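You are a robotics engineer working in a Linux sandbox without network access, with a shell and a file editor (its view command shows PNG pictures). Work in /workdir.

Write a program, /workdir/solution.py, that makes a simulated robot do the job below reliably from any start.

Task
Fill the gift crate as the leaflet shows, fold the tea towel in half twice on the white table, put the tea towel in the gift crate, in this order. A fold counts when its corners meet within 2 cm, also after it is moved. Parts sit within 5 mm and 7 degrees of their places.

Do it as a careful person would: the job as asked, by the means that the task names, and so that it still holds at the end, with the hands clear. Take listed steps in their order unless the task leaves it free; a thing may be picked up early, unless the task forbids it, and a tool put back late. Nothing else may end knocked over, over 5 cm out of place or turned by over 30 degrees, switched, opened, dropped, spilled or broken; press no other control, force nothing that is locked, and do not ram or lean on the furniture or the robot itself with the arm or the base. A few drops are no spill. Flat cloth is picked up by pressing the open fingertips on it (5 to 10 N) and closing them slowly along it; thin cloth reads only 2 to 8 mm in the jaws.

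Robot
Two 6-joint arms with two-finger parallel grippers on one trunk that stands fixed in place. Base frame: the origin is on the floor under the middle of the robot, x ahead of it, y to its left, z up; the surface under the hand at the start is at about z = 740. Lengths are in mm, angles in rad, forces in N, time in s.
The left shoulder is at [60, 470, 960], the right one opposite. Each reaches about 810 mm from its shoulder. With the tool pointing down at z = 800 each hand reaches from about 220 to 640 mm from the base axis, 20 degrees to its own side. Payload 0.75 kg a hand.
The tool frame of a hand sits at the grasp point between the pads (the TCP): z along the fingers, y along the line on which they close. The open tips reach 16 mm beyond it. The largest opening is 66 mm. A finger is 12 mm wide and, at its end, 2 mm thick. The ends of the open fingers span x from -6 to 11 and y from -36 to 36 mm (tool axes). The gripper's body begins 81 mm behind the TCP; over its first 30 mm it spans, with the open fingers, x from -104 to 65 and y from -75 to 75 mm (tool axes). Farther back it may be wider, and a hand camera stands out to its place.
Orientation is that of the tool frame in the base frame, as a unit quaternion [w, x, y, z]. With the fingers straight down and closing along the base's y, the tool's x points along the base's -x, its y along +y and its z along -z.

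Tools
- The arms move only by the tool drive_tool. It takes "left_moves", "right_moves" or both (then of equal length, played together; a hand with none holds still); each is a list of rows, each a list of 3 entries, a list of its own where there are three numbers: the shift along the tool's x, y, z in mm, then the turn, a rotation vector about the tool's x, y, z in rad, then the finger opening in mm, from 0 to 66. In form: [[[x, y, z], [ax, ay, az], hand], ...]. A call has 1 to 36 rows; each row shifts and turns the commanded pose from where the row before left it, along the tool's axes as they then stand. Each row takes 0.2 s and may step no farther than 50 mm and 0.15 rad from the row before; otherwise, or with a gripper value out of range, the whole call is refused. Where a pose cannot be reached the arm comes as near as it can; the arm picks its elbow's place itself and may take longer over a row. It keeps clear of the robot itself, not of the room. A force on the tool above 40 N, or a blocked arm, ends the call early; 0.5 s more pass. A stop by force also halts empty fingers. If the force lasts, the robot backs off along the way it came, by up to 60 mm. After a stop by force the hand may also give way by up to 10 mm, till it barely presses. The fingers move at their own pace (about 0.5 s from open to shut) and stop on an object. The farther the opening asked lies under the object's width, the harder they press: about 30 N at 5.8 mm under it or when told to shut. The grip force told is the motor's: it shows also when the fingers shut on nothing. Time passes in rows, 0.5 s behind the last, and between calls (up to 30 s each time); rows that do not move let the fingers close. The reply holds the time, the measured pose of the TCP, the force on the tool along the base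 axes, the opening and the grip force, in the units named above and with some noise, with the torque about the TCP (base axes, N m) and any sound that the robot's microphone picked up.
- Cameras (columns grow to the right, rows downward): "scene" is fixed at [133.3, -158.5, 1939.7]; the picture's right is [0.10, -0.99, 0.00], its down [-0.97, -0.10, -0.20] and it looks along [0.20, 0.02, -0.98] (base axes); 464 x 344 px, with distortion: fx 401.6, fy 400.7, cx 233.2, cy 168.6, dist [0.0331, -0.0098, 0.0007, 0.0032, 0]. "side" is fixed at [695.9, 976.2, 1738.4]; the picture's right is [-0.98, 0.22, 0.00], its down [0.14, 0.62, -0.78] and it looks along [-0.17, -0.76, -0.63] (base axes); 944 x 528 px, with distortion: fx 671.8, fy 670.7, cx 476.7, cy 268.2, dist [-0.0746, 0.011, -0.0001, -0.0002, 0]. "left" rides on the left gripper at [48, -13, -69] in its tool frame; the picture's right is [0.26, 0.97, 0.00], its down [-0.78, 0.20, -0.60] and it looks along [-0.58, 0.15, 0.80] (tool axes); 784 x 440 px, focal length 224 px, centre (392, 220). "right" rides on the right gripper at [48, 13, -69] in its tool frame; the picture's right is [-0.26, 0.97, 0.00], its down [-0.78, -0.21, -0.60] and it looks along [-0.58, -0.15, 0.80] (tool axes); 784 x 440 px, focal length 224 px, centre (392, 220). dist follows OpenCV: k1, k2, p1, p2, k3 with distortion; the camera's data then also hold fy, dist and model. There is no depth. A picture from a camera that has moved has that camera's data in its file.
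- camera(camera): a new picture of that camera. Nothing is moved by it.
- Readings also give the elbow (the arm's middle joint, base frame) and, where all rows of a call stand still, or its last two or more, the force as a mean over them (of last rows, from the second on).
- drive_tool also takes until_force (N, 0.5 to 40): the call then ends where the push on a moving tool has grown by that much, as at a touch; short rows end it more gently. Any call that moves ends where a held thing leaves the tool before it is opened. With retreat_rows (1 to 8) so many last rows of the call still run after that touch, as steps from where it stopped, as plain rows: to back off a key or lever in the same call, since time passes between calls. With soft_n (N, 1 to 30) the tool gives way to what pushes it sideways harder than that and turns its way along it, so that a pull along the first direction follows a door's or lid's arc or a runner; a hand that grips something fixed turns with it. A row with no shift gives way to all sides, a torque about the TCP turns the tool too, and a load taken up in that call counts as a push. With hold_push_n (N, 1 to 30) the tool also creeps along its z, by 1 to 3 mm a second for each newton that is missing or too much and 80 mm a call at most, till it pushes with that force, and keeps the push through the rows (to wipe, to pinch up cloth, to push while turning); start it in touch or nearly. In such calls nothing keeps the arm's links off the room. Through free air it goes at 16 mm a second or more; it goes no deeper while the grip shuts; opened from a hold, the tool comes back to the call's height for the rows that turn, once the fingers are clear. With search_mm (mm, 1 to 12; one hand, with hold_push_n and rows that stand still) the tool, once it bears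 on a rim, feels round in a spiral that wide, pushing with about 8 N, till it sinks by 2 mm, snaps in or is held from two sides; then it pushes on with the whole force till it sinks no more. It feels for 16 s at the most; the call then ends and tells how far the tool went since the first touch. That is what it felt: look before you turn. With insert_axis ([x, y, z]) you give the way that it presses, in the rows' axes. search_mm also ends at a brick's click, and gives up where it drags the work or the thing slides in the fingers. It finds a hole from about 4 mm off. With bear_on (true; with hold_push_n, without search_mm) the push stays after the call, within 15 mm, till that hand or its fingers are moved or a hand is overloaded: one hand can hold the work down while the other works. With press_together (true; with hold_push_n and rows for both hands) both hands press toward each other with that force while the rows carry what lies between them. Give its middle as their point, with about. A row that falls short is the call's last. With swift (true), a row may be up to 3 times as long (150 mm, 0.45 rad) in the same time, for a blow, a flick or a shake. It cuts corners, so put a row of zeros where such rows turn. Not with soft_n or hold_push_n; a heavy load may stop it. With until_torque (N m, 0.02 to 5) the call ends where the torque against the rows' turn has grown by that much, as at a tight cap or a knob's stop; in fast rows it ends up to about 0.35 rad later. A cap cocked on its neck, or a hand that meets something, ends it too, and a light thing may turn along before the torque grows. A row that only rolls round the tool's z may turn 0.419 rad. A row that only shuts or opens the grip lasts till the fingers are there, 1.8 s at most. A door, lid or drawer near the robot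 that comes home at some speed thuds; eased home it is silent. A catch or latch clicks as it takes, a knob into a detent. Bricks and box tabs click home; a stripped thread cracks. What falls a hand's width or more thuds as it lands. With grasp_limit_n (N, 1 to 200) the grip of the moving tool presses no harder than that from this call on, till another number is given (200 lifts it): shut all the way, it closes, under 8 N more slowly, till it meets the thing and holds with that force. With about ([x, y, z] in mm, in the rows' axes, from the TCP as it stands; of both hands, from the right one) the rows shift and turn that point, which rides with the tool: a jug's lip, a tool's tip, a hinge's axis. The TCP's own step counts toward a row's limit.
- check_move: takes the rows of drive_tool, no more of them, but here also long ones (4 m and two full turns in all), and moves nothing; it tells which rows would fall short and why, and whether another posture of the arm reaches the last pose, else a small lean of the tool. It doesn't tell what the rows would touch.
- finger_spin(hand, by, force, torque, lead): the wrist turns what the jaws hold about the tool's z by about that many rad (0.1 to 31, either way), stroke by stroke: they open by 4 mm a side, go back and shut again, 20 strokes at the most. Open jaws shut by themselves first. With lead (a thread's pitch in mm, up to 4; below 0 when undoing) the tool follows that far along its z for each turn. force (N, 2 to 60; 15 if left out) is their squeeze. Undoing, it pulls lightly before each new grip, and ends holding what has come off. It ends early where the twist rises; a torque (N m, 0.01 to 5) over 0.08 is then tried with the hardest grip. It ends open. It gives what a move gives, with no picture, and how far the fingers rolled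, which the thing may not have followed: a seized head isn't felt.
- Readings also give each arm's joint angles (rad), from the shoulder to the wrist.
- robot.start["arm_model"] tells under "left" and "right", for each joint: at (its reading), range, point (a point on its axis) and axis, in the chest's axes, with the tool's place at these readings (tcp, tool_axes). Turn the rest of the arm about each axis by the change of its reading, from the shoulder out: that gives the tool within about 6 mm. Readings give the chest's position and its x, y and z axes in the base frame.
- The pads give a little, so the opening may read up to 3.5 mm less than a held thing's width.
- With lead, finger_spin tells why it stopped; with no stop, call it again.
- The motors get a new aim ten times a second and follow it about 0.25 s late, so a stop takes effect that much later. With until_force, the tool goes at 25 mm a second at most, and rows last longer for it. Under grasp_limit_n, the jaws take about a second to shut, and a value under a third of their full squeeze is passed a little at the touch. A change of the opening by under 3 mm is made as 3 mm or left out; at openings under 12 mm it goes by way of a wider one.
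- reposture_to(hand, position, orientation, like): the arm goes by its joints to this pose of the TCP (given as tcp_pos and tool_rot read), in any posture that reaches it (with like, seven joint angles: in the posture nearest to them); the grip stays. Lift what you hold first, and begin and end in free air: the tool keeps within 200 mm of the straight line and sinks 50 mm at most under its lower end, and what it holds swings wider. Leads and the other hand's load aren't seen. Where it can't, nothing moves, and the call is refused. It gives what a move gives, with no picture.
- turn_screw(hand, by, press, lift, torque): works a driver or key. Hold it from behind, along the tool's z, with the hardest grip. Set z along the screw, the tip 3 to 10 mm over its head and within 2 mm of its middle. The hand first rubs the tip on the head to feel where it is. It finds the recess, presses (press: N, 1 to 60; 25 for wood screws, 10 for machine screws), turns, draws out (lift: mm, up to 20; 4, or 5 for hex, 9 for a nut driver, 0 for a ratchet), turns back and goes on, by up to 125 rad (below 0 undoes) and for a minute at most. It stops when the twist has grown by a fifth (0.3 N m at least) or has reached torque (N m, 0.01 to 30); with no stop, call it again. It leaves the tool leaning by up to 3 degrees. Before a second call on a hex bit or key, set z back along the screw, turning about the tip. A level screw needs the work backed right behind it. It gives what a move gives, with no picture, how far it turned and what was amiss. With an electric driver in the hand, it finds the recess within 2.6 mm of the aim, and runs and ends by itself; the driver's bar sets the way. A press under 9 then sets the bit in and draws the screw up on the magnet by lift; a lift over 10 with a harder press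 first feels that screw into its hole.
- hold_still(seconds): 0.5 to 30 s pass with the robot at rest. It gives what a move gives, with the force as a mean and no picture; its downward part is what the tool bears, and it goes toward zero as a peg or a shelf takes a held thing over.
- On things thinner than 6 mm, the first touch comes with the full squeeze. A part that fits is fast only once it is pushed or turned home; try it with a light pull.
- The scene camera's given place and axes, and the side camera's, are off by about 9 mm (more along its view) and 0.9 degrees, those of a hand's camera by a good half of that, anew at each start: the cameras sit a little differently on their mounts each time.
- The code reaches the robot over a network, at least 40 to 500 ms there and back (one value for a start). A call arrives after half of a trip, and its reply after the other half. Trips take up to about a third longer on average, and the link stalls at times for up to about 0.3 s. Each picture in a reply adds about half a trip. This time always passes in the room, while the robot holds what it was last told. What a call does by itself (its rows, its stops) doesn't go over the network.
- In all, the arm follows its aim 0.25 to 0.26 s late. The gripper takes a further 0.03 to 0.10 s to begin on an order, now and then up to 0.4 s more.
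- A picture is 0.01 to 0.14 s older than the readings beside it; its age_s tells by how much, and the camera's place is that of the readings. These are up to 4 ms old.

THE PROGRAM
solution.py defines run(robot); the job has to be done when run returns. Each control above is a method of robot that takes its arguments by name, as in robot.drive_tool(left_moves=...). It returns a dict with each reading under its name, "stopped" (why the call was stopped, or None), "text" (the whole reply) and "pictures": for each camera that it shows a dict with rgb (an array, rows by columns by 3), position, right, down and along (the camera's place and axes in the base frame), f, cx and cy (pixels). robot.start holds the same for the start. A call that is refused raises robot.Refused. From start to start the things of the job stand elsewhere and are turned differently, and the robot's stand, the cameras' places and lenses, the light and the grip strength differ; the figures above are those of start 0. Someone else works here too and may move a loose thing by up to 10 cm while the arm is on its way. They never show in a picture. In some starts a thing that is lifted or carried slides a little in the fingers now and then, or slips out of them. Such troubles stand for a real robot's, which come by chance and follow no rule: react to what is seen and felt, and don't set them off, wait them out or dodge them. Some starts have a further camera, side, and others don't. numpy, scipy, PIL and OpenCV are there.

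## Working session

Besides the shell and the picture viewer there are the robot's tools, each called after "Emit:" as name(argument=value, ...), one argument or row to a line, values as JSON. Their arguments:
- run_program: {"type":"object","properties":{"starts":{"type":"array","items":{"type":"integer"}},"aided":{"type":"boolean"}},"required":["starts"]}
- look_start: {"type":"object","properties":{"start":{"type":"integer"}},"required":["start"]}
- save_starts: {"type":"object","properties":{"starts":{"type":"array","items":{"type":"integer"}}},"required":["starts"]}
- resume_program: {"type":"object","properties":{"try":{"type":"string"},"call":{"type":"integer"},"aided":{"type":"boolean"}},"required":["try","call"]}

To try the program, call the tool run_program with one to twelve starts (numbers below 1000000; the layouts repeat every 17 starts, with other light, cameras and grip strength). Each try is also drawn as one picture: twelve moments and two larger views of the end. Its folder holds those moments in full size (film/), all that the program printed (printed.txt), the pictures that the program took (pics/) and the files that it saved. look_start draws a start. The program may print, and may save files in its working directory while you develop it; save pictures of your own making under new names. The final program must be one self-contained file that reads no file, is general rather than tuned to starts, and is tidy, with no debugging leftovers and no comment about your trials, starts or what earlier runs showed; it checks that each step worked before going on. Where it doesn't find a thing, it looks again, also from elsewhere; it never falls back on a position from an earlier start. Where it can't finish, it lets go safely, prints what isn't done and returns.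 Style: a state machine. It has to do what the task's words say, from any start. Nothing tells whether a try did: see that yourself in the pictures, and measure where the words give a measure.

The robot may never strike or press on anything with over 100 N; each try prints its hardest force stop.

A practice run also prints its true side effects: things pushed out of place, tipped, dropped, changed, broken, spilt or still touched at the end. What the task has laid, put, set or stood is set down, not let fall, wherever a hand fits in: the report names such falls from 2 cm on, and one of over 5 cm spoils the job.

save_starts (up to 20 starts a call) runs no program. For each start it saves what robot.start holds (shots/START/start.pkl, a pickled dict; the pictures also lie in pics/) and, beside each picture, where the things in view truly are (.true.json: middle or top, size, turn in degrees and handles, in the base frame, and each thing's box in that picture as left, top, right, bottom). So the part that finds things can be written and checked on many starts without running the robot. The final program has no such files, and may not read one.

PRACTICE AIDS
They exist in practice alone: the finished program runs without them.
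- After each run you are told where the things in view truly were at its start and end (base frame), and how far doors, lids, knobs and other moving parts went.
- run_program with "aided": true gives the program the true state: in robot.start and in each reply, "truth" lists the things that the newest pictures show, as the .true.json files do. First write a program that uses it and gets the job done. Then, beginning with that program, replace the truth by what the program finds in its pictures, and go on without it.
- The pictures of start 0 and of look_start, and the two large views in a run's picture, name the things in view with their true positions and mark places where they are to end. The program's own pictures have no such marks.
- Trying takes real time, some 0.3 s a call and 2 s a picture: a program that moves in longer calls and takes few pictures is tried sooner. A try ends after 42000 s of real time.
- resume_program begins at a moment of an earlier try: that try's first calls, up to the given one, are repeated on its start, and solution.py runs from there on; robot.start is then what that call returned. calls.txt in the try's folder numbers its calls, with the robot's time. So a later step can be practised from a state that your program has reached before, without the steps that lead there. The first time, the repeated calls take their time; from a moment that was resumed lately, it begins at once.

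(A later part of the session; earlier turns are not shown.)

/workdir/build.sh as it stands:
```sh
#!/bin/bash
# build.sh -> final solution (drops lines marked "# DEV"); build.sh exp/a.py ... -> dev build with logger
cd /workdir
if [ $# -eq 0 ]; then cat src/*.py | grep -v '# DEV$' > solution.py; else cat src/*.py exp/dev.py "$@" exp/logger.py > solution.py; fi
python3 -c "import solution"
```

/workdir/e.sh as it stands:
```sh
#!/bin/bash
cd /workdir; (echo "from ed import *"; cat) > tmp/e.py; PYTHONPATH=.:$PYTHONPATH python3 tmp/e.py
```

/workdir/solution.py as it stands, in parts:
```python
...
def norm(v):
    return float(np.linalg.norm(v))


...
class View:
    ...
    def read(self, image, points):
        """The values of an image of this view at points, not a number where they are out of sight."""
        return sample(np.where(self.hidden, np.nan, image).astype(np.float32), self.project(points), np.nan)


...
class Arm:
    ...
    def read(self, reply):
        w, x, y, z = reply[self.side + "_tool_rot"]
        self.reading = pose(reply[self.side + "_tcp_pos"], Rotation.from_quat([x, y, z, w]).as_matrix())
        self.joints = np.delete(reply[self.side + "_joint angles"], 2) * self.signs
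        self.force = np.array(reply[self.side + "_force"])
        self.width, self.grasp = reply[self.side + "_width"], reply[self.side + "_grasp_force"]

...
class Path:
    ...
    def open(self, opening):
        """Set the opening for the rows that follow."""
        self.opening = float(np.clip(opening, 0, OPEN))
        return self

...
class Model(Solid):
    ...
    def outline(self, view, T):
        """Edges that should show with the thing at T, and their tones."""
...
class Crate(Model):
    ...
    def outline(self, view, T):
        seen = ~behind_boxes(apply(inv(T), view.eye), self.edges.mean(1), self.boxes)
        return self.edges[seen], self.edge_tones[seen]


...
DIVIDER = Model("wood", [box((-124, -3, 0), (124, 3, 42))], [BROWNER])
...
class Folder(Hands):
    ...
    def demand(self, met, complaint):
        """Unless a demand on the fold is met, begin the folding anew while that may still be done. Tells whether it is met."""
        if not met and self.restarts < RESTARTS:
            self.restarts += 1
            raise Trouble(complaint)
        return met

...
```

```bash
cd /workdir; grep -n "def check_stack" -A60 src/i_towel.py; grep -n "def checked_hold" -A50 src/i_towel.py; grep -n "def measure_clamp" -A45 src/i_towel.py
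```

```text
950:    def check_stack(self, arm, height):
951-        """Whether the top one of the folded towel's four corners lies flat and leaves little of the others to be seen."""
952-        corner = Corner(apply(self.place, (-TOWEL_WIDTH / 4, -TOWEL_LENGTH / 4, 0)), self.place[:3, :3] @ unit((1, 1, 0)))
953-        view = self.look_down(arm, corner)
954-        outline = self.corner_in(view, corner, 45, height - 4)[0]._replace(inward=corner.inward)
955-        doubt, top = checked_corner(view, outline._replace(tip=outline.tip + 10 * corner.inward), self.stripes + STRIPE, height, 18)
956-        frame = level(top.tip, heading(top.inward) - math.pi / 4)
957-        points = apply(inv(frame), self.bench.towel_points(view, near(frame, 90), 1.0, TABLE + height - 4))
958-        beyond = max(-np.percentile(points[abs(points[:, i] - 38) < 22, 1 - i], 0.5) for i in (0, 1))
959-        dbg('CHECK2', doubt, round(norm(top.tip - outline.tip)), round(beyond, 1), round(outline.blunt), 'true', *layers(frame), stack())  # DEV
960-        fault = max(doubt / 0.18, norm(top.tip - outline.tip) / 14, beyond / 7.5)
961-        return self.demand(fault < 1 + 0.05 * self.restarts, "the corners do not meet")
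962-
963-    def check_second(self):
964-        self.measure_fold((TOWEL_WIDTH / 2, TOWEL_LENGTH / 2))
965-        self.check_stack(self.left, 12)
966-        return State.TAKE_FOLDED
967-
968-    def entry(self):
969-        """The way into the crate, and the towel's length along it if it is to fit."""
970-        crate = self.bench.crate
971-        turn = max(QUARTERS, key=lambda turn: -(crate @ turn)[1, 0])
972-        return (crate @ turn)[:3, 0], (TOWEL_LENGTH if abs(turn[0, 0]) > 0.5 else TOWEL_WIDTH) / 2
973-
974-    def take_folded(self):
975-        """Take all four layers at the middle of the folded edge that is to go first."""
976-        bench, arm = self.bench, self.right
977-        bench.follow_crate()
978-        place, (way, length) = self.place, self.entry()
979-        self.leading, skew = (place[:3, 1], 0.3) if length > TOWEL_WIDTH / 2 else (place[:3, 0], 0)
980-        turn = wrap(heading(way) - heading(self.leading))
981-        if abs(turn) > 0.5:  # towed round such a bend, the layers would shift
982-            self.place = level(place[:3, 3], heading(place[:3, 0]) + turn)
983-            self.shove([place, self.place], [vec(-42, -72, 8), vec(42, 72, 8)])
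984-            return State.CHECK_SECOND
985-        brink = place[:3, 3] + length / 2 * self.leading
986-        points = bench.towel_points(bench.peek(arm, brink, 200, lean=0.2), near(pose(brink), 60), 1.0, TABLE + 5) - brink
987-        beyond = points[abs(points @ np.cross(UP, self.leading)) < 25] @ self.leading
988-        if len(beyond) < 300 or beyond.max() > 45:
989-            raise Trouble("it is not where it was")
990-        brink += np.percentile(beyond, 99) * self.leading
991-        dbg('  brink', brink.round(), np.percentile(beyond, 99))  # DEV
992-        away = rot(skew * UP) @ self.leading
993-        self.pinch({arm: Pinch(brink - FOURFOLD_BITE * self.leading, [heading(away) + math.pi / 2], 64, away, 3.0)})
994-        if not self.yaws:
995-            raise Trouble("the fingers do not catch it")
996-        return State.STOW
997-
998-    def stow(self):
999-        """Tow the towel over the table and the crate's rim, so that its layers stay on each other."""
1000-        bench, arm = self.bench, self.right
1001-        way, length = self.entry()
1002-        over_jars = way @ bench.crate[:3, 1] < -0.5
1003-        middle = apply(bench.crate, COMPARTMENT + 14 * over_jars * EX)
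1004-        height, bar = (Crate.RIM + 23 * over_jars + length / 6) * UP, 0.65 * (length - FOURFOLD_BITE)
1005-        skew, lean = self.yaws[arm] - heading(self.leading), math.acos(-arm.goal[2, 2])
1006-
1007-        # The towel follows the hand like a trailer, whose axle is to come in line before the crate.
1008-        ends = [at_height(tips(arm), TABLE) - bar * self.leading, middle - 180 * way]
1009-        axle = CubicHermiteSpline([0, 1], ends, norm(ends[1] - ends[0]) * np.array([self.leading, way]))
1010-        for share in (0.15, 0.4, 0.7, 1):
114:def checked_hold(view, jaws, stripes):
115-    """(doubt, depths, turn): how far from a corner's two edges the jaws hold it, by the checks that show around them."""
116-    grid = floor_plan((-12, -14), (28, 20), 1.5, 0).reshape(-1, 3)
117-    seen, depths, options = view.read(redness(view), apply(jaws, grid)), np.arange(36.0)[:, None] + (11, 14), []
118-    grid, seen = grid[np.isfinite(seen)], seen[np.isfinite(seen)]
119-    for turn in np.linspace(-0.4, 0.4, 17):
120-        places = depths[:, None] + (grid @ rot(turn * UP))[:, :2] * (1, -1)
121-        along, across = np.moveaxis(np.clip(4 * np.sin((places - stripes) * math.pi / STRIPE), -1, 1), -1, 0)
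122-        checks = along[:, None] + across
123-        scores = checks @ (seen - seen.mean()) / (checks.std(-1) * seen.std() * len(seen) + 1e-6)
124-        x, y = np.unravel_index(scores.argmax(), scores.shape)
125-        options.append((1 - scores.max(), (depths[x, 0], depths[y, 1]), turn))
126-    return cheapest(options)
127-
128-
129-def end_stripes(begins):
130-    """Where the red stripes begin at the left and the right corner of an end, given that across and along the towel on the left."""
131-    return begins, (begins[1], begins[0] + STRIPE)
132-
133-
134-def squared(left, right):
135-    """The two corners of an edge, each pointing as that edge demands."""
136-    along = unit(left.tip - right.tip)
137-    across = np.cross(along, UP) * np.sign(left.inward[0] + right.inward[0])
138-    return [corner._replace(inward=unit(across - side * along)) for corner, side in ((left, 1), (right, -1))]
139-
140-
141-def edge(middle, width, facing=1):
142-    """The left and right corner of an edge that faces the robot, or with `facing` -1 away from it."""
143-    return [Corner(middle + side * width / 2 * EY, unit((facing, -side, 0))) for side in (1, -1)]
144-
145-
146-def lie_flat(corners):
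147-    """Whether the corners of a short edge are sharp and as far apart as they should be."""
148-    return abs(norm(corners[0].tip - corners[1].tip) - TOWEL_WIDTH) < 22 and max(corner.blunt for corner in corners) < 19
149-
150-
151-def glide(paths, goals, step):
152-    """Extend paths in step with each other: the fingertips go straight while the wrists turn evenly."""
153-    rows = math.ceil(max(norm(gap(path.end, goals[path.arm]) * (1, 1, 1, 150, 150, 150)) for path in paths) / step + 0.01)
154-    return [path.glide(goals[path.arm], NIP, rows) for path in paths]
155-
156-
157-class Hands:
158-    """The two hands as they deal with cloth."""
159-
160-    def __init__(self, bench):
161-        self.bench = bench
162-        self.left, self.right = bench.arms
163-        self.yaws = {}  # for each hand that holds the towel, how it is turned
164-
846:    def measure_clamp(self, frame):
847-        """Where the right hand's camera shows the left hand to hold the corners, or None if they do not stick out."""
848-        view, jaws = self.bench.peek(self.right, frame[:3, 3] + 20 * UP, 200, lean=0.5), self.left.pose @ pose(TIP, SIDEWAYS.T)
849-        if self.bench.on_towel(view, apply(jaws, floor_plan((-70, 0), (10, 70), 1.0, 0))).sum() < 60:
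850-            return None
851-        corner = Corner(apply(frame, (-3, 6, 0)), frame[:3, :3] @ unit((1, -1, 0)))
852-        doubt, _ = checked_corner(view, corner, end_stripes(self.stripes)[1], 14, 12, (32, 10), (72, 74))
853-        dbg('FLAP', doubt, checked_hold(view, jaws, self.stripes + (STRIPE, 0)), 'true', *[tuple((-c).round()) for c in apply(inv(jaws), own() + (3, -2, 0)) if norm(c) < 100])  # DEV
854-        self.demand(doubt < 0.35, "the upper corner is folded back")
855-        doubt, depths, turn = checked_hold(view, jaws, self.stripes + (STRIPE, 0))
856-        x, y = np.clip(depths, (18, 22), (42, 42))
857-        # The cloth gives as it is turned over, which evens out a part of what is seen here.
858-        return vec(9.5 + 0.75 * x, -4.7 - 0.8 * y + 30 * turn, 0) if doubt < 0.25 else vec(30.5, -32.5, 0)
859-
860-    def clamp_corners(self):
861-        """Take the two loose corners by their faces, so that they cannot shift, and then pinch the fold."""
862-        left, right, frame = self.left, self.right, self.corner_frame(1)
863-        self.play(Path(left).line(self.wedged(frame, (44, CLAMP[1], 8), OPEN, -0.7), 10).by(4 * UP))
864-        self.drop_edge(frame)
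865-        note(self, frame, 'DROPPED', cams=[left])  # DEV
866-        # The upper finger comes down from behind, so that it lays an edge that still stands up forward.
867-        path = Path(left)
868-        for roll in (0, 0.6):
869-            path.line(self.wedged(frame, (44, CLAMP[1], 12), OPEN, roll), 14)
870-        for opening, x, roll in ((52, 44, 0.6), (40, 44, 0.6), (30, 42, 0.6), (22, 38, 0.48), (17, 34, 0.36), (14, 30, 0.24),
871-                                 (14, 27, 0.12), (14, CLAMP[0], 0), (0, CLAMP[0], 0)):
872-            path.open(opening).add(self.wedged(frame, (x, CLAMP[1], 12), opening, roll))
873-        self.play(path.wait(1))
874-        note(self, frame, 'CLAMPED', cams=[left])  # DEV
875-        if left.width > CLOTH:
876-            self.demand(TWO_LAYERS[0] < left.width < TWO_LAYERS[1], "the fingers do not hold two flat layers")
877-        self.clamped = self.measure_clamp(frame) if left.width > CLOTH else None
878-        if self.clamped is None:
879-            return self.peel_again()
880-        self.yaws[left] = 0.0
881-        self.take_corners([None, self.find_corner(right, self.corners[1], 60)], [None, SPINE_PINCH])
882-        self.span = (tips(left) - tips(right)) @ frame[:3, 1]
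883-        note(self, frame, 'SPINE', self.span, cams=[None])  # DEV
884-        return State.SECOND_FOLD
885-
886-    def far_corners(self):
887-        view = self.bench.look()
888-        middle = vec(np.percentile(self.patch(view)[:, 0], 99), (tips(self.left) + tips(self.right))[1] / 2, TABLE)
889-        return squared(*(self.corner_in(view, corner, 50)[0] for corner in edge(middle, TOWEL_LENGTH / 2, -1)))
890-
891-    def turn_over(self, facing, bite, *stops, step=12.0):
```

```bash
cd /workdir; grep -n "jostle" -B3 -A10 src/g_bench.py; grep -n "jostle" src/*.py; grep -n "def slide_crate" -A75 src/h_fill.py; grep -n "def inspect_part" -A70 src/h_fill.py
```

```text
64-        """The part, with its stand, no longer serves as a landmark."""
65-        self.marks = {model: mark for model, mark in self.marks.items() if part.model not in model.members}
66-
67:    def jostle(self):
68-        """All that stands loose in the crate has to be checked again."""
69-        for part in self.parts:
70-            part.checked &= part.model is DIVIDER
71-
72-    def load(self, arm):
73-        return next((part for part in self.parts if part.arm is arm), None)
74-
75-    def things(self, without=None):
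76-        """The rigid things on the table, each with its pose."""
77-        found = list(self.fixtures.items())
src/g_bench.py:67:    def jostle(self):
src/h_fill.py:559:            bench.jostle()
src/i_towel.py:549:            self.bench.jostle()
541:    def slide_crate(self, place):
542-        """Take the crate by a wall and slide it to a place."""
543-        bench, arm = self.bench, self.right
544-        for _ in range(4):
545-            bench.follow_crate()
546-            way = place - bench.crate[:3, 3]
547-            dbg('slide', way, heading(bench.crate[:3, 0]) / DEG, LOG.truth.get('gift crate', {}).get('centre'))  # DEV
548-            if norm(way) < 18:
549-                return
550-            tool = self.wall_grip(way)
551-            if tool is None:
552-                break
553-            bench.go(arm, backed(bench.crate @ tool, 70), OPEN)
554-            bench.look_at_crate(arm)
555-            bench.move(Path(arm).open(30).line(backed(bench.crate @ tool, 28), 25))
556-            bench.settle(arm, tries=1)
557-            bench.move(Path(arm).line(bench.crate @ tool, 12).open(0).wait(1))
558-            held = arm.pose
559-            bench.jostle()
560-            try:
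561-                if 3 < arm.width < 12:
562-                    bench.move(Path(arm).by(way + 4 * unit(way) + 2 * UP, 2).by(-2 * UP, 2))  # slowly, or the jars wander
563-            finally:
564-                bench.marks[CRATE] = bench.survey.landmark(shifted(bench.crate, gap(held, arm.pose)[:3]))
565-                bench.move(Path(arm).open(30).wait(1).by(50 * UP, 15))
566-        raise Trouble("the crate does not slide")
496:    def inspect_part(self):
497-        """Look at a packed part from above. Unless it sits in its place, it is taken up again."""
498-        bench, part, arm, views, sightings = self.bench, self.part, self.right, [], []
499-        part.packed = True
500-        bench.make_way(self.left, bench.crate @ part.home, 450)
501-        place = (bench.crate @ part.home)[:3, 3]
502-        if part.model in JARS.values():
503-            poses = [overhead(arm, place + y * EY, 235) for y in (50, -50, 0)]
504-        else:
505-            poses = [gaze(arm, place, 230 + part.model.high[2], yaw, lean) for yaw, lean in ((-0.7, 0.4), (0.7, 0.4), (0, 0.1))]
506-        for T in poses:
507-            bench.go(arm, T, OPEN)
508-            views.append(bench.look_at_crate(arm))
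509-            if len(views) > 1:
510-                sightings.append(self.sighting(part, views))
511-                part.checked = sightings[-1][0] < 0.52 and self.seated(part, sightings[-1][1])
512-                if part.checked:
513-                    return State.NEXT_PART
514-        part.last = part.pose = bench.resting(part.model, cheapest(sightings)[1])
515-        part.packed, part.retries = False, part.retries + 1
516-        dbg('NOT SEATED')  # DEV
517-        if part.retries > 3:
518-            raise Trouble("it does not sit in its place")
519-        return State.PICK
520-
521-    def wall_grip(self, way):
522-        """The best grip on a wall, in the crate's frame, to slide the crate by `way`."""
523-        bench, arm, options = self.bench, self.right, []
524-        for turn, yaw, lean in itertools.product(QUARTERS, (90, -90), (0, 15, 30)):
525-            point = apply(turn, (Crate.INNER + 4, 0, 30)) + 20 * abs(turn[0, 0]) * EY
526-            tool = turn @ Grip(apply(inv(turn), point), yaw, lean, 8).tool
527-            T, lead = bench.crate @ tool, (bench.crate @ turn)[:3, 0] @ unit(way)
528-            if clearance(hand(26), T, bench.obstacles()) > 3:
529-                options.append((arm.strain(T) + arm.strain(shifted(T, way)) - 9 * abs(lead) - lead, tool))
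530-        return cheapest(options)[1]
531-
532-    def can_slide(self, way):
533-        """Whether the crate, slid by `way`, would keep clear of the towel and of the parts that are not in it yet."""
534-        bench = self.bench
535-        loose = [(part.model, part.pose) for part in bench.parts if not part.packed]
536-        if any(T is None for _, T in loose):
537-            return False
538-        room = [clearance(CRATE, shifted(bench.crate, share * way), loose + bench.heap) for share in np.linspace(0, 1, 9)]
539-        return min(room) > min(room[0] - 3, 15)
540-
541-    def slide_crate(self, place):
542-        """Take the crate by a wall and slide it to a place."""
543-        bench, arm = self.bench, self.right
544-        for _ in range(4):
545-            bench.follow_crate()
546-            way = place - bench.crate[:3, 3]
547-            dbg('slide', way, heading(bench.crate[:3, 0]) / DEG, LOG.truth.get('gift crate', {}).get('centre'))  # DEV
548-            if norm(way) < 18:
549-                return
550-            tool = self.wall_grip(way)
551-            if tool is None:
552-                break
553-            bench.go(arm, backed(bench.crate @ tool, 70), OPEN)
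554-            bench.look_at_crate(arm)
555-            bench.move(Path(arm).open(30).line(backed(bench.crate @ tool, 28), 25))
556-            bench.settle(arm, tries=1)
557-            bench.move(Path(arm).line(bench.crate @ tool, 12).open(0).wait(1))
558-            held = arm.pose
559-            bench.jostle()
560-            try:
561-                if 3 < arm.width < 12:
562-                    bench.move(Path(arm).by(way + 4 * unit(way) + 2 * UP, 2).by(-2 * UP, 2))  # slowly, or the jars wander
563-            finally:
564-                bench.marks[CRATE] = bench.survey.landmark(shifted(bench.crate, gap(held, arm.pose)[:3]))
565-                bench.move(Path(arm).open(30).wait(1).by(50 * UP, 15))
566-        raise Trouble("the crate does not slide")
```

```bash
cd /workdir; cat src/j_job.py
```

```text
# --------------------------------------------------------------------------
# The state machine
# --------------------------------------------------------------------------

class Job:
    def __init__(self, robot):
        self.bench = Bench(robot)
        self.packer, self.folder = Packer(self.bench), Folder(self.bench)
        self.state = State.SURVEY
        self.mishaps = collections.Counter()
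        self.failures = (Trouble, robot.Refused, ValueError, IndexError)  # the last two where a picture shows too little

    def steps(self):
        """For each state, its step and the state that follows a mishap in it."""
        packer, folder = self.packer, self.folder
        return {
            State.SURVEY: (packer.survey, State.SURVEY),
            State.NEXT_PART: (self.next_part, State.RESCUE_PART),
            State.FIND_PART: (packer.find_part, State.RESCUE_PART),
            State.PICK: (packer.pick, State.RESCUE_PART),
            State.CARRY: (packer.carry, State.RESCUE_PART),
            State.HAND_OVER: (packer.hand_over, State.RESCUE_PART),
            State.SET_ASIDE: (packer.set_aside, State.RESCUE_PART),
            State.PLACE: (packer.place, State.RESCUE_PART),
            State.CHECK_PART: (packer.check_part, State.RESCUE_PART),
            State.INSPECT_PART: (packer.inspect_part, State.RESCUE_PART),
            State.RESCUE_PART: (packer.rescue_part, State.RESCUE_PART),
            State.MAKE_ROOM: (self.make_room, State.MAKE_ROOM),
            State.LIFT_TOWEL: (folder.lift_towel, State.RESCUE_TOWEL),
            State.TAKE_DIAGONAL: (folder.take_diagonal, State.RESCUE_TOWEL),
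            State.TAKE_EDGE: (folder.take_edge, State.RESCUE_TOWEL),
            State.SPREAD: (folder.spread, State.RESCUE_TOWEL),
            State.TAKE_END: (folder.take_end, State.RESCUE_TOWEL),
            State.FIRST_FOLD: (folder.first_fold, State.RESCUE_TOWEL),
            State.CHECK_FIRST: (folder.check_first, State.RESCUE_TOWEL),
            State.TURN_TOWEL: (folder.turn_towel, State.RESCUE_TOWEL),
            State.PEEL_CORNERS: (folder.peel_corners, State.RESCUE_TOWEL),
            State.CLAMP_CORNERS: (folder.clamp_corners, State.RESCUE_TOWEL),
            State.SECOND_FOLD: (folder.second_fold, State.RESCUE_TOWEL),
            State.SMOOTH_CORNERS: (folder.smooth_corners, State.RESCUE_TOWEL),
            State.CHECK_SECOND: (folder.check_second, State.RESCUE_TOWEL),
            State.TAKE_FOLDED: (folder.take_folded, State.RESCUE_TOWEL),
            State.STOW: (folder.stow, State.RESCUE_TOWEL),
            State.CHECK_STOWED: (folder.check_stowed, State.RESCUE_TOWEL),
            State.RESCUE_TOWEL: (folder.rescue_towel, State.RESCUE_TOWEL),
        }

    def next_part(self):
        """Go on with the first part that has not been seen in its place, and after the last one with the towel."""
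        bench = self.bench
        part = self.packer.part = next((part for part in bench.parts if not part.checked), None)
        if part is None and self.folder.stowed:
            bench.park()
            dbg('END', [seat_err(p) for p in self.bench.parts], stack())  # DEV
            return State.DONE
        if part is None:
            return State.MAKE_ROOM
        if part.packed:
            return State.INSPECT_PART
        shift = self.folder.choose_site()
        if shift and part.model is not DIVIDER and not self.folder.stowed and self.packer.can_slide(-shift * EY):
            return State.MAKE_ROOM  # the emptier it is, the less can wander in it
        return State.FIND_PART if part.pose is None else State.PICK

    def make_room(self):
        """Slide the crate aside if the towel needs its place."""
        bench = self.bench
        bench.follow_crate()
        shift = self.folder.choose_site()
        if shift:
            self.packer.slide_crate(bench.crate[:3, 3] - shift * EY)
        return State.LIFT_TOWEL if all(part.checked for part in bench.parts) else State.NEXT_PART

    def give_up(self, reason):
        """Set down what the hands hold, and tell what is left to do."""
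        bench = self.bench
        remedies = [functools.partial(self.packer.put_away, part) for part in bench.parts if part.arm is not None]
        for remedy in remedies + [self.folder.rescue_towel] * (self.state is State.RESCUE_TOWEL) + [bench.park]:
            with contextlib.suppress(*self.failures):
                remedy()
        undone = [f"the {part.name} is not in its place" for part in bench.parts if not part.packed]
        undone += ["the towel is not folded and in the crate"] * (not self.folder.stowed)
        print(f"Stopped, because {reason}. Not done: {'; '.join(undone) or 'the last check'}.")

    def run(self):
        while self.state is not State.DONE:
            step, fallback = self.steps()[self.state]
            checkpoint(self)  # DEV
            try:
                self.state = step()
            except self.failures as trouble:
                troubled(self, trouble, fallback)  # DEV
                failed, self.state = self.state, fallback
                self.mishaps[fallback, self.packer.part] += 1
                if self.mishaps[fallback, self.packer.part] > (9 if self.packer.part else 14):
                    self.give_up(f"in step {failed.name} {trouble}")
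                    return
        print("The crate is filled, and the folded towel lies in it.")
        if self.folder.uneven:
            print("Not done: the towel's corners were not seen to meet.")


def run(robot):
    Job(robot).run()
```

```bash
cd /workdir; sed -n 455,496p src/h_fill.py; sed -n 535,575p src/i_towel.py; grep -n "def demand" -A22 src/i_towel.py; sed -n 1010,1070p src/i_towel.py; cat tmp/gate.py | head -60
```

```text
            self.sink(arm, part, bench.crate @ home)
        part.packed = True
        self.let_go(part, bench.crate @ home, part.grip.ajar)
        return State.CHECK_PART

    def sighting(self, part, views):
        """The doubt, from 0 to 1, and the part's pose, as these views show it in its place, or a utensil beside its socket."""
        bench, options = self.bench, []
        home, views = bench.crate @ part.home, [bench.masked(view, part) for view in views]
        for miss in [0 * UP] + [13 * toward(math.pi * (k + 0.5) / 3) for k in range(6)] * (part.name in IN_HOLDER):
            T = home @ pose(miss, rot(np.cross(miss, UP) / 130))
            fit, merits = Belief(T, 2 if miss.any() else (3, 3, 3), part.wobble, T @ pose(part.model.middle)), []
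            for view in views:
                fit = part.model.refit(view, fit, bench.crate)
                merits += [fit.merit] * fit.count
                if not miss.any(): dbg('verify', part.name, view.arm.side, fit.count, fit.merit, g6(self.misfit(part, fit.pose)), 'true', seat_err(part))  # DEV
            options.append((1 - sum(merits) / max(len(merits), 22) + 0.09 * miss.any(), fit.pose))
        if len(options) > 1: dbg('  beside', vec(*[o[0] for o in options]))  # DEV
        return cheapest(options)

    def misfit(self, part, T):
        """How the part's middle at T is shifted and turned from its place."""
        middle = pose(part.model.middle)
        return gap(np.eye(4), inv(self.bench.crate @ part.home @ middle) @ T @ middle)

    def seated(self, part, T):
        off = self.misfit(part, T)
        slack = min(3.8 + 0.6 * part.retries, 5) if part.model in JARS.values() else 6
        return norm(off[:2]) < slack and abs(off[2]) < 5 and norm(off[3:5]) < 6 * DEG

    def check_part(self):
        """See from where the hands are whether the part sits in its place."""
        bench, part = self.bench, self.part
        jar = part.model in JARS.values()
        views = [bench.look_at_crate(arm) for arm in bench.arms[jar:]]
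        if not jar:
            bench.move(bench.aside(self.left))
        doubt, T = self.sighting(part, views)
        part.checked = doubt < 0.4 and self.seated(part, T)
        return State.NEXT_PART

    def inspect_part(self):
                self.folded = False
                if in_crate:
                    self.draw([at_height(middle, TABLE + 360)], [vec(380, middle[1] + 60, TABLE + 560)], step=16)
                else:
                    self.draw([at_height(middle, TABLE + 220)], step=35)
                return State.TAKE_DIAGONAL
        raise Trouble("the fingers do not catch it")

    def pinch_top(self, arm, points, in_crate, attempt):
        """Try to pinch the folded towel's top layer alone, so that it falls open when it is lifted."""
        middle, crate = points.mean(0), self.bench.crate
        along = np.linalg.svd(points - middle, full_matrices=False)[2][0]
        point = at_height(middle + (50, -50, 0, 25)[attempt] * along, TABLE)
        if in_crate:
            self.bench.jostle()
            point = apply(crate, np.clip(apply(inv(crate), point), (-70, -70, Crate.FLOOR + 4), (70, 15, Crate.FLOOR + 4)))
        with contextlib.suppress(Trouble):
            self.pinch({arm: Pinch(point, range(6), (40, 40, 44, 56)[attempt])}, 6 + attempt)
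        if self.yaws and arm.width > TOP_LAYER and attempt < 2:
            self.release(arm)

    def take_diagonal(self):
        """Let the towel hang from one hand and take its lowest corner with the other, until they hold a diagonal."""
        bench = self.bench
        (holder,) = self.yaws
        taker, x, y = bench.other(holder), 360 - self.site[0], 50 - self.site[1]
        height, misses, self.swaps = DIAGONAL + 80, 0, self.swaps + 1
        for yaw in (1, 2.3, -0.3, 1.7, 0.4, 1, 2.3) * (self.swaps < 8):
            self.yaws[holder] = -holder.outward * yaw
            self.draw([self.site + (x, y, height)], step=35, rest=3)
            lowest, sure = self.find_lowest(holder, taker)
            if sure and self.catch(taker, lowest - 4 * misses * UP, 12 + 8 * misses):
                break
            dbg('  missed', lowest.round(), sure, *own())  # DEV
            misses = min(misses + sure, 2)
            height = np.clip(height + np.clip(TABLE + 170 - lowest[2], -150, 130), 330, DIAGONAL + 80)
        else:
            raise Trouble("the fingers do not catch it")
        self.draw(self.abreast(x, y, 330, min(norm(tips(holder) - tips(taker)) - 25, DIAGONAL - 95)), step=35)
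        self.span = self.stretch(DIAGONAL - 55) - 15
        if self.span > TOWEL_LENGTH - 30 and (taker is self.right or self.swaps > 1):
455:    def demand(self, met, complaint):
456-        """Unless a demand on the fold is met, begin the folding anew while that may still be done. Tells whether it is met."""
457-        if not met: dbg('REJECT', complaint, stack())  # DEV
458-        if not met and self.restarts < RESTARTS:
459-            self.restarts += 1
460-            raise Trouble(complaint)
461-        return met
462-
463-    def patch(self, view):
464-        points = self.bench.towel_points(view)
465-        if len(points) < 300:
466-            raise Trouble("the towel is not to be seen")
467-        return points
468-
469-    def corner_in(self, view, expected, reach=110.0, height=2.0):
470-        """The corner that a view shows near an expected one, and whether all around its tip is in sight."""
471-        points = self.bench.towel_points(view, near(pose(expected.tip), reach + 12), 1.0, TABLE + height)
472-        if len(points) < 300:
473-            return expected, False
474-        found = corner_of(points, -expected.inward)
475-        around = found.tip + [6 * toward(angle) for angle in range(6)]
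476-        clear = view.shows(around).all() and abs(found.tip - expected.tip).max() < reach
477-        blur = 1.3 * norm(found.tip - view.eye) / view.focal[0]
        for share in (0.15, 0.4, 0.7, 1):
            ahead = unit(axle(share, 1))
            self.yaws[arm] = heading(ahead) + skew
            self.draw([axle(share) + bar * ahead + min(1, 0.6 + share) * height], step=14, steady=lean)
            bench.look(arm); dbg('TOW', stack())  # DEV
        # Past the rim the hand dives, because layers that slide off the rim from a height fan out.
        end, low = middle + (length / 2 - FOURFOLD_BITE + 6) * way, (Crate.FLOOR + 26) * UP
        self.draw([end - 0.65 * length * way + height], [end - 0.32 * length * way + low], [end - 10 * way + low], step=12, steady=lean)
        bench.look(arm); dbg('IN', *apply(inv(bench.crate), own()).round(), stack())  # DEV
        self.unpinch({arm: Pinch(end + (Crate.FLOOR + 4) * UP, [self.yaws[arm]], 40, way)})
        dbg('STOWED', *apply(inv(bench.crate), own()).round(), stack())  # DEV
        self.place = level(middle, heading(self.place[:3, 0]) + heading(way) - heading(self.leading))
        return State.CHECK_STOWED

    def check_stowed(self):
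        """See that the towel lies in its compartment, with its corners still together."""
        bench = self.bench
        bench.park()
        points = apply(inv(bench.crate), bench.towel_points(bench.look(), z=TABLE + 20))
        dbg('stowed', len(points), np.percentile(points, (1, 99), axis=0)[:, :2].round().tolist())  # DEV
        if len(points) < 300 or np.mean(abs(points[:, :2]).max(1) > Crate.INNER + 10) > 0.03:
            raise Trouble("it does not lie within the crate")
        self.uneven = not self.check_stack(self.right, 18)
        self.stowed = True
        return State.NEXT_PART

    def rescue_towel(self):
        """Put down what the hands still hold, and begin anew."""
        if tips(self.left)[2] < TABLE + 130 and self.left.goal[2, 2] > -0.8:
            self.withdraw_left()
        self.yaws = {arm: yaw for arm, yaw in self.yaws.items() if arm.width > CLOTH}
        for arm in self.bench.arms:
            if arm not in self.yaws:
                self.release(arm)
                self.bench.move(self.bench.aside(arm))
        if self.yaws:
            apart = 140 if len(self.yaws) > 1 else 1
            self.draw(*(self.abreast(x, -30, z, apart)[:len(self.yaws)] for x, z in ((170, 400), (150, 250), (40, 45))))
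            self.release(*self.yaws)
        return State.LIFT_TOWEL
import numpy as np,glob,re
R=[[float(x) for x in s.split()[1:]] for s in open('tmp/gate.txt').read().strip().replace('\n',';').split(';')]
for f in sorted(glob.glob('runs/06[7-9]*/dbg.txt')):
    for l in open(f):
        if ' CHECK2 ' in l: R.append([float(x) for x in l.split()[3:7]]+[float(l.split()[-1])])
R=np.array(R);d,o,b,bl,m=R.T;ok=(b<17)&(d<.4)
print(len(R),(m>=20).sum())
for X in ([d,b],[d,b,bl],[d,o,b,bl]):
    A=np.c_[np.array(X).T,np.ones(len(m))];c=np.linalg.lstsq(A[ok],m[ok],rcond=None)[0];print(c.round(2),(m-A@c)[ok].std().round(2))
for name,f in (('old',np.max([d/.18,o/14,b/7.5],0)),('sum',d/.3+b/20),('sum3',(20*d+.7*b+.5*bl)/12),('sum3b',(30*d+.7*b+.5*bl)/13),('sum3c',(40*d+b+bl)/20)):
    print(name,*['%.1f: %d/%d'%(t,((f<t)&(m>=20)).sum(),(f<t).sum()) for t in np.arange(.6,1.6,.1)],sep='  ')
```

```bash
cd /workdir; ./e.sh <<'E'
sub('i_towel','''        fault = max(doubt / 0.18, norm(top.tip - outline.tip) / 14, beyond / 7.5)
        return self.demand(fault < 1 + 0.05 * self.restarts, "the corners do not meet")''','''        fault = 20 * doubt + 0.7 * beyond + 0.5 * outline.blunt  # about the corners' gap less the stack's height, in mm
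        return self.demand(fault < 11.5 + 0.8 * self.restarts, "the corners do not meet")''')
sub('i_towel','np.arange(36.0)[:, None] + (11, 14), []','np.arange(36.0)[:, None] + (11, 21), []')
sub('i_towel','np.clip(depths, (18, 22), (42, 42))','np.clip(depths, (18, 22), (42, 56))')
sub('g_bench','''        """All that stands loose in the crate has to be checked again."""
        for part in self.parts:
            part.checked &= part.model is DIVIDER''','''        """What is in the crate has to be checked again, but for a divider that other parts hide."""
        crowded = sum(part.packed for part in self.parts) > 1
        for part in self.parts:
            part.checked &= crowded and part.model is DIVIDER''')
E
./build.sh; wc solution.py; grep -nE "dbg|note\(|LOG|truth|DEV|stack\(\)" solution.py | head; python -m pyflakes solution.py 2>&1 | head; time python tmp/fake.py 0 5 2>&1 | tail -20
```

```text
  3251  21157 170766 solution.py
python3.13: No module named pyflakes
The crate is filled, and the folded towel lies in it.
0 DONE sim 565 cpu 22
   slide [   0.   -192.17    0.  ] -174.0 None
   HIT MAKE_ROOM -4 red jar
   slide [-0.  4.  0.] -174.0 None
The crate is filled, and the folded towel lies in it.
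5 DONE sim 622 cpu 22
real	0m45.065s
user	0m45.473s
sys	0m0.035s
```

```bash
cd /workdir; ./build.sh; grep -cE "dbg|note\(|LOG|truth|DEV" solution.py; python - <<'E'
import ast,builtins,sys
src=open('solution.py').read()
t=ast.parse(src)
import symtable
ns={}
exec(compile(src,'s','exec'),ns)
def walk(st):
    for s in st.get_symbols():
        if s.is_global() and s.is_referenced() and s.get_name() not in ns and not hasattr(builtins,s.get_name()):
            print('undefined',st.get_name(),s.get_name())
    for c in st.get_children(): walk(c)
walk(symtable.symtable(src,'s','exec'))
print('ok')
E
mkdir -p tmp/src_068; cp src/* tmp/src_068/; cp solution.py tmp/solution_068.py
```

```text
0
undefined top x
undefined top z
undefined top y
undefined top colour
undefined top tone
undefined top k
ok
```

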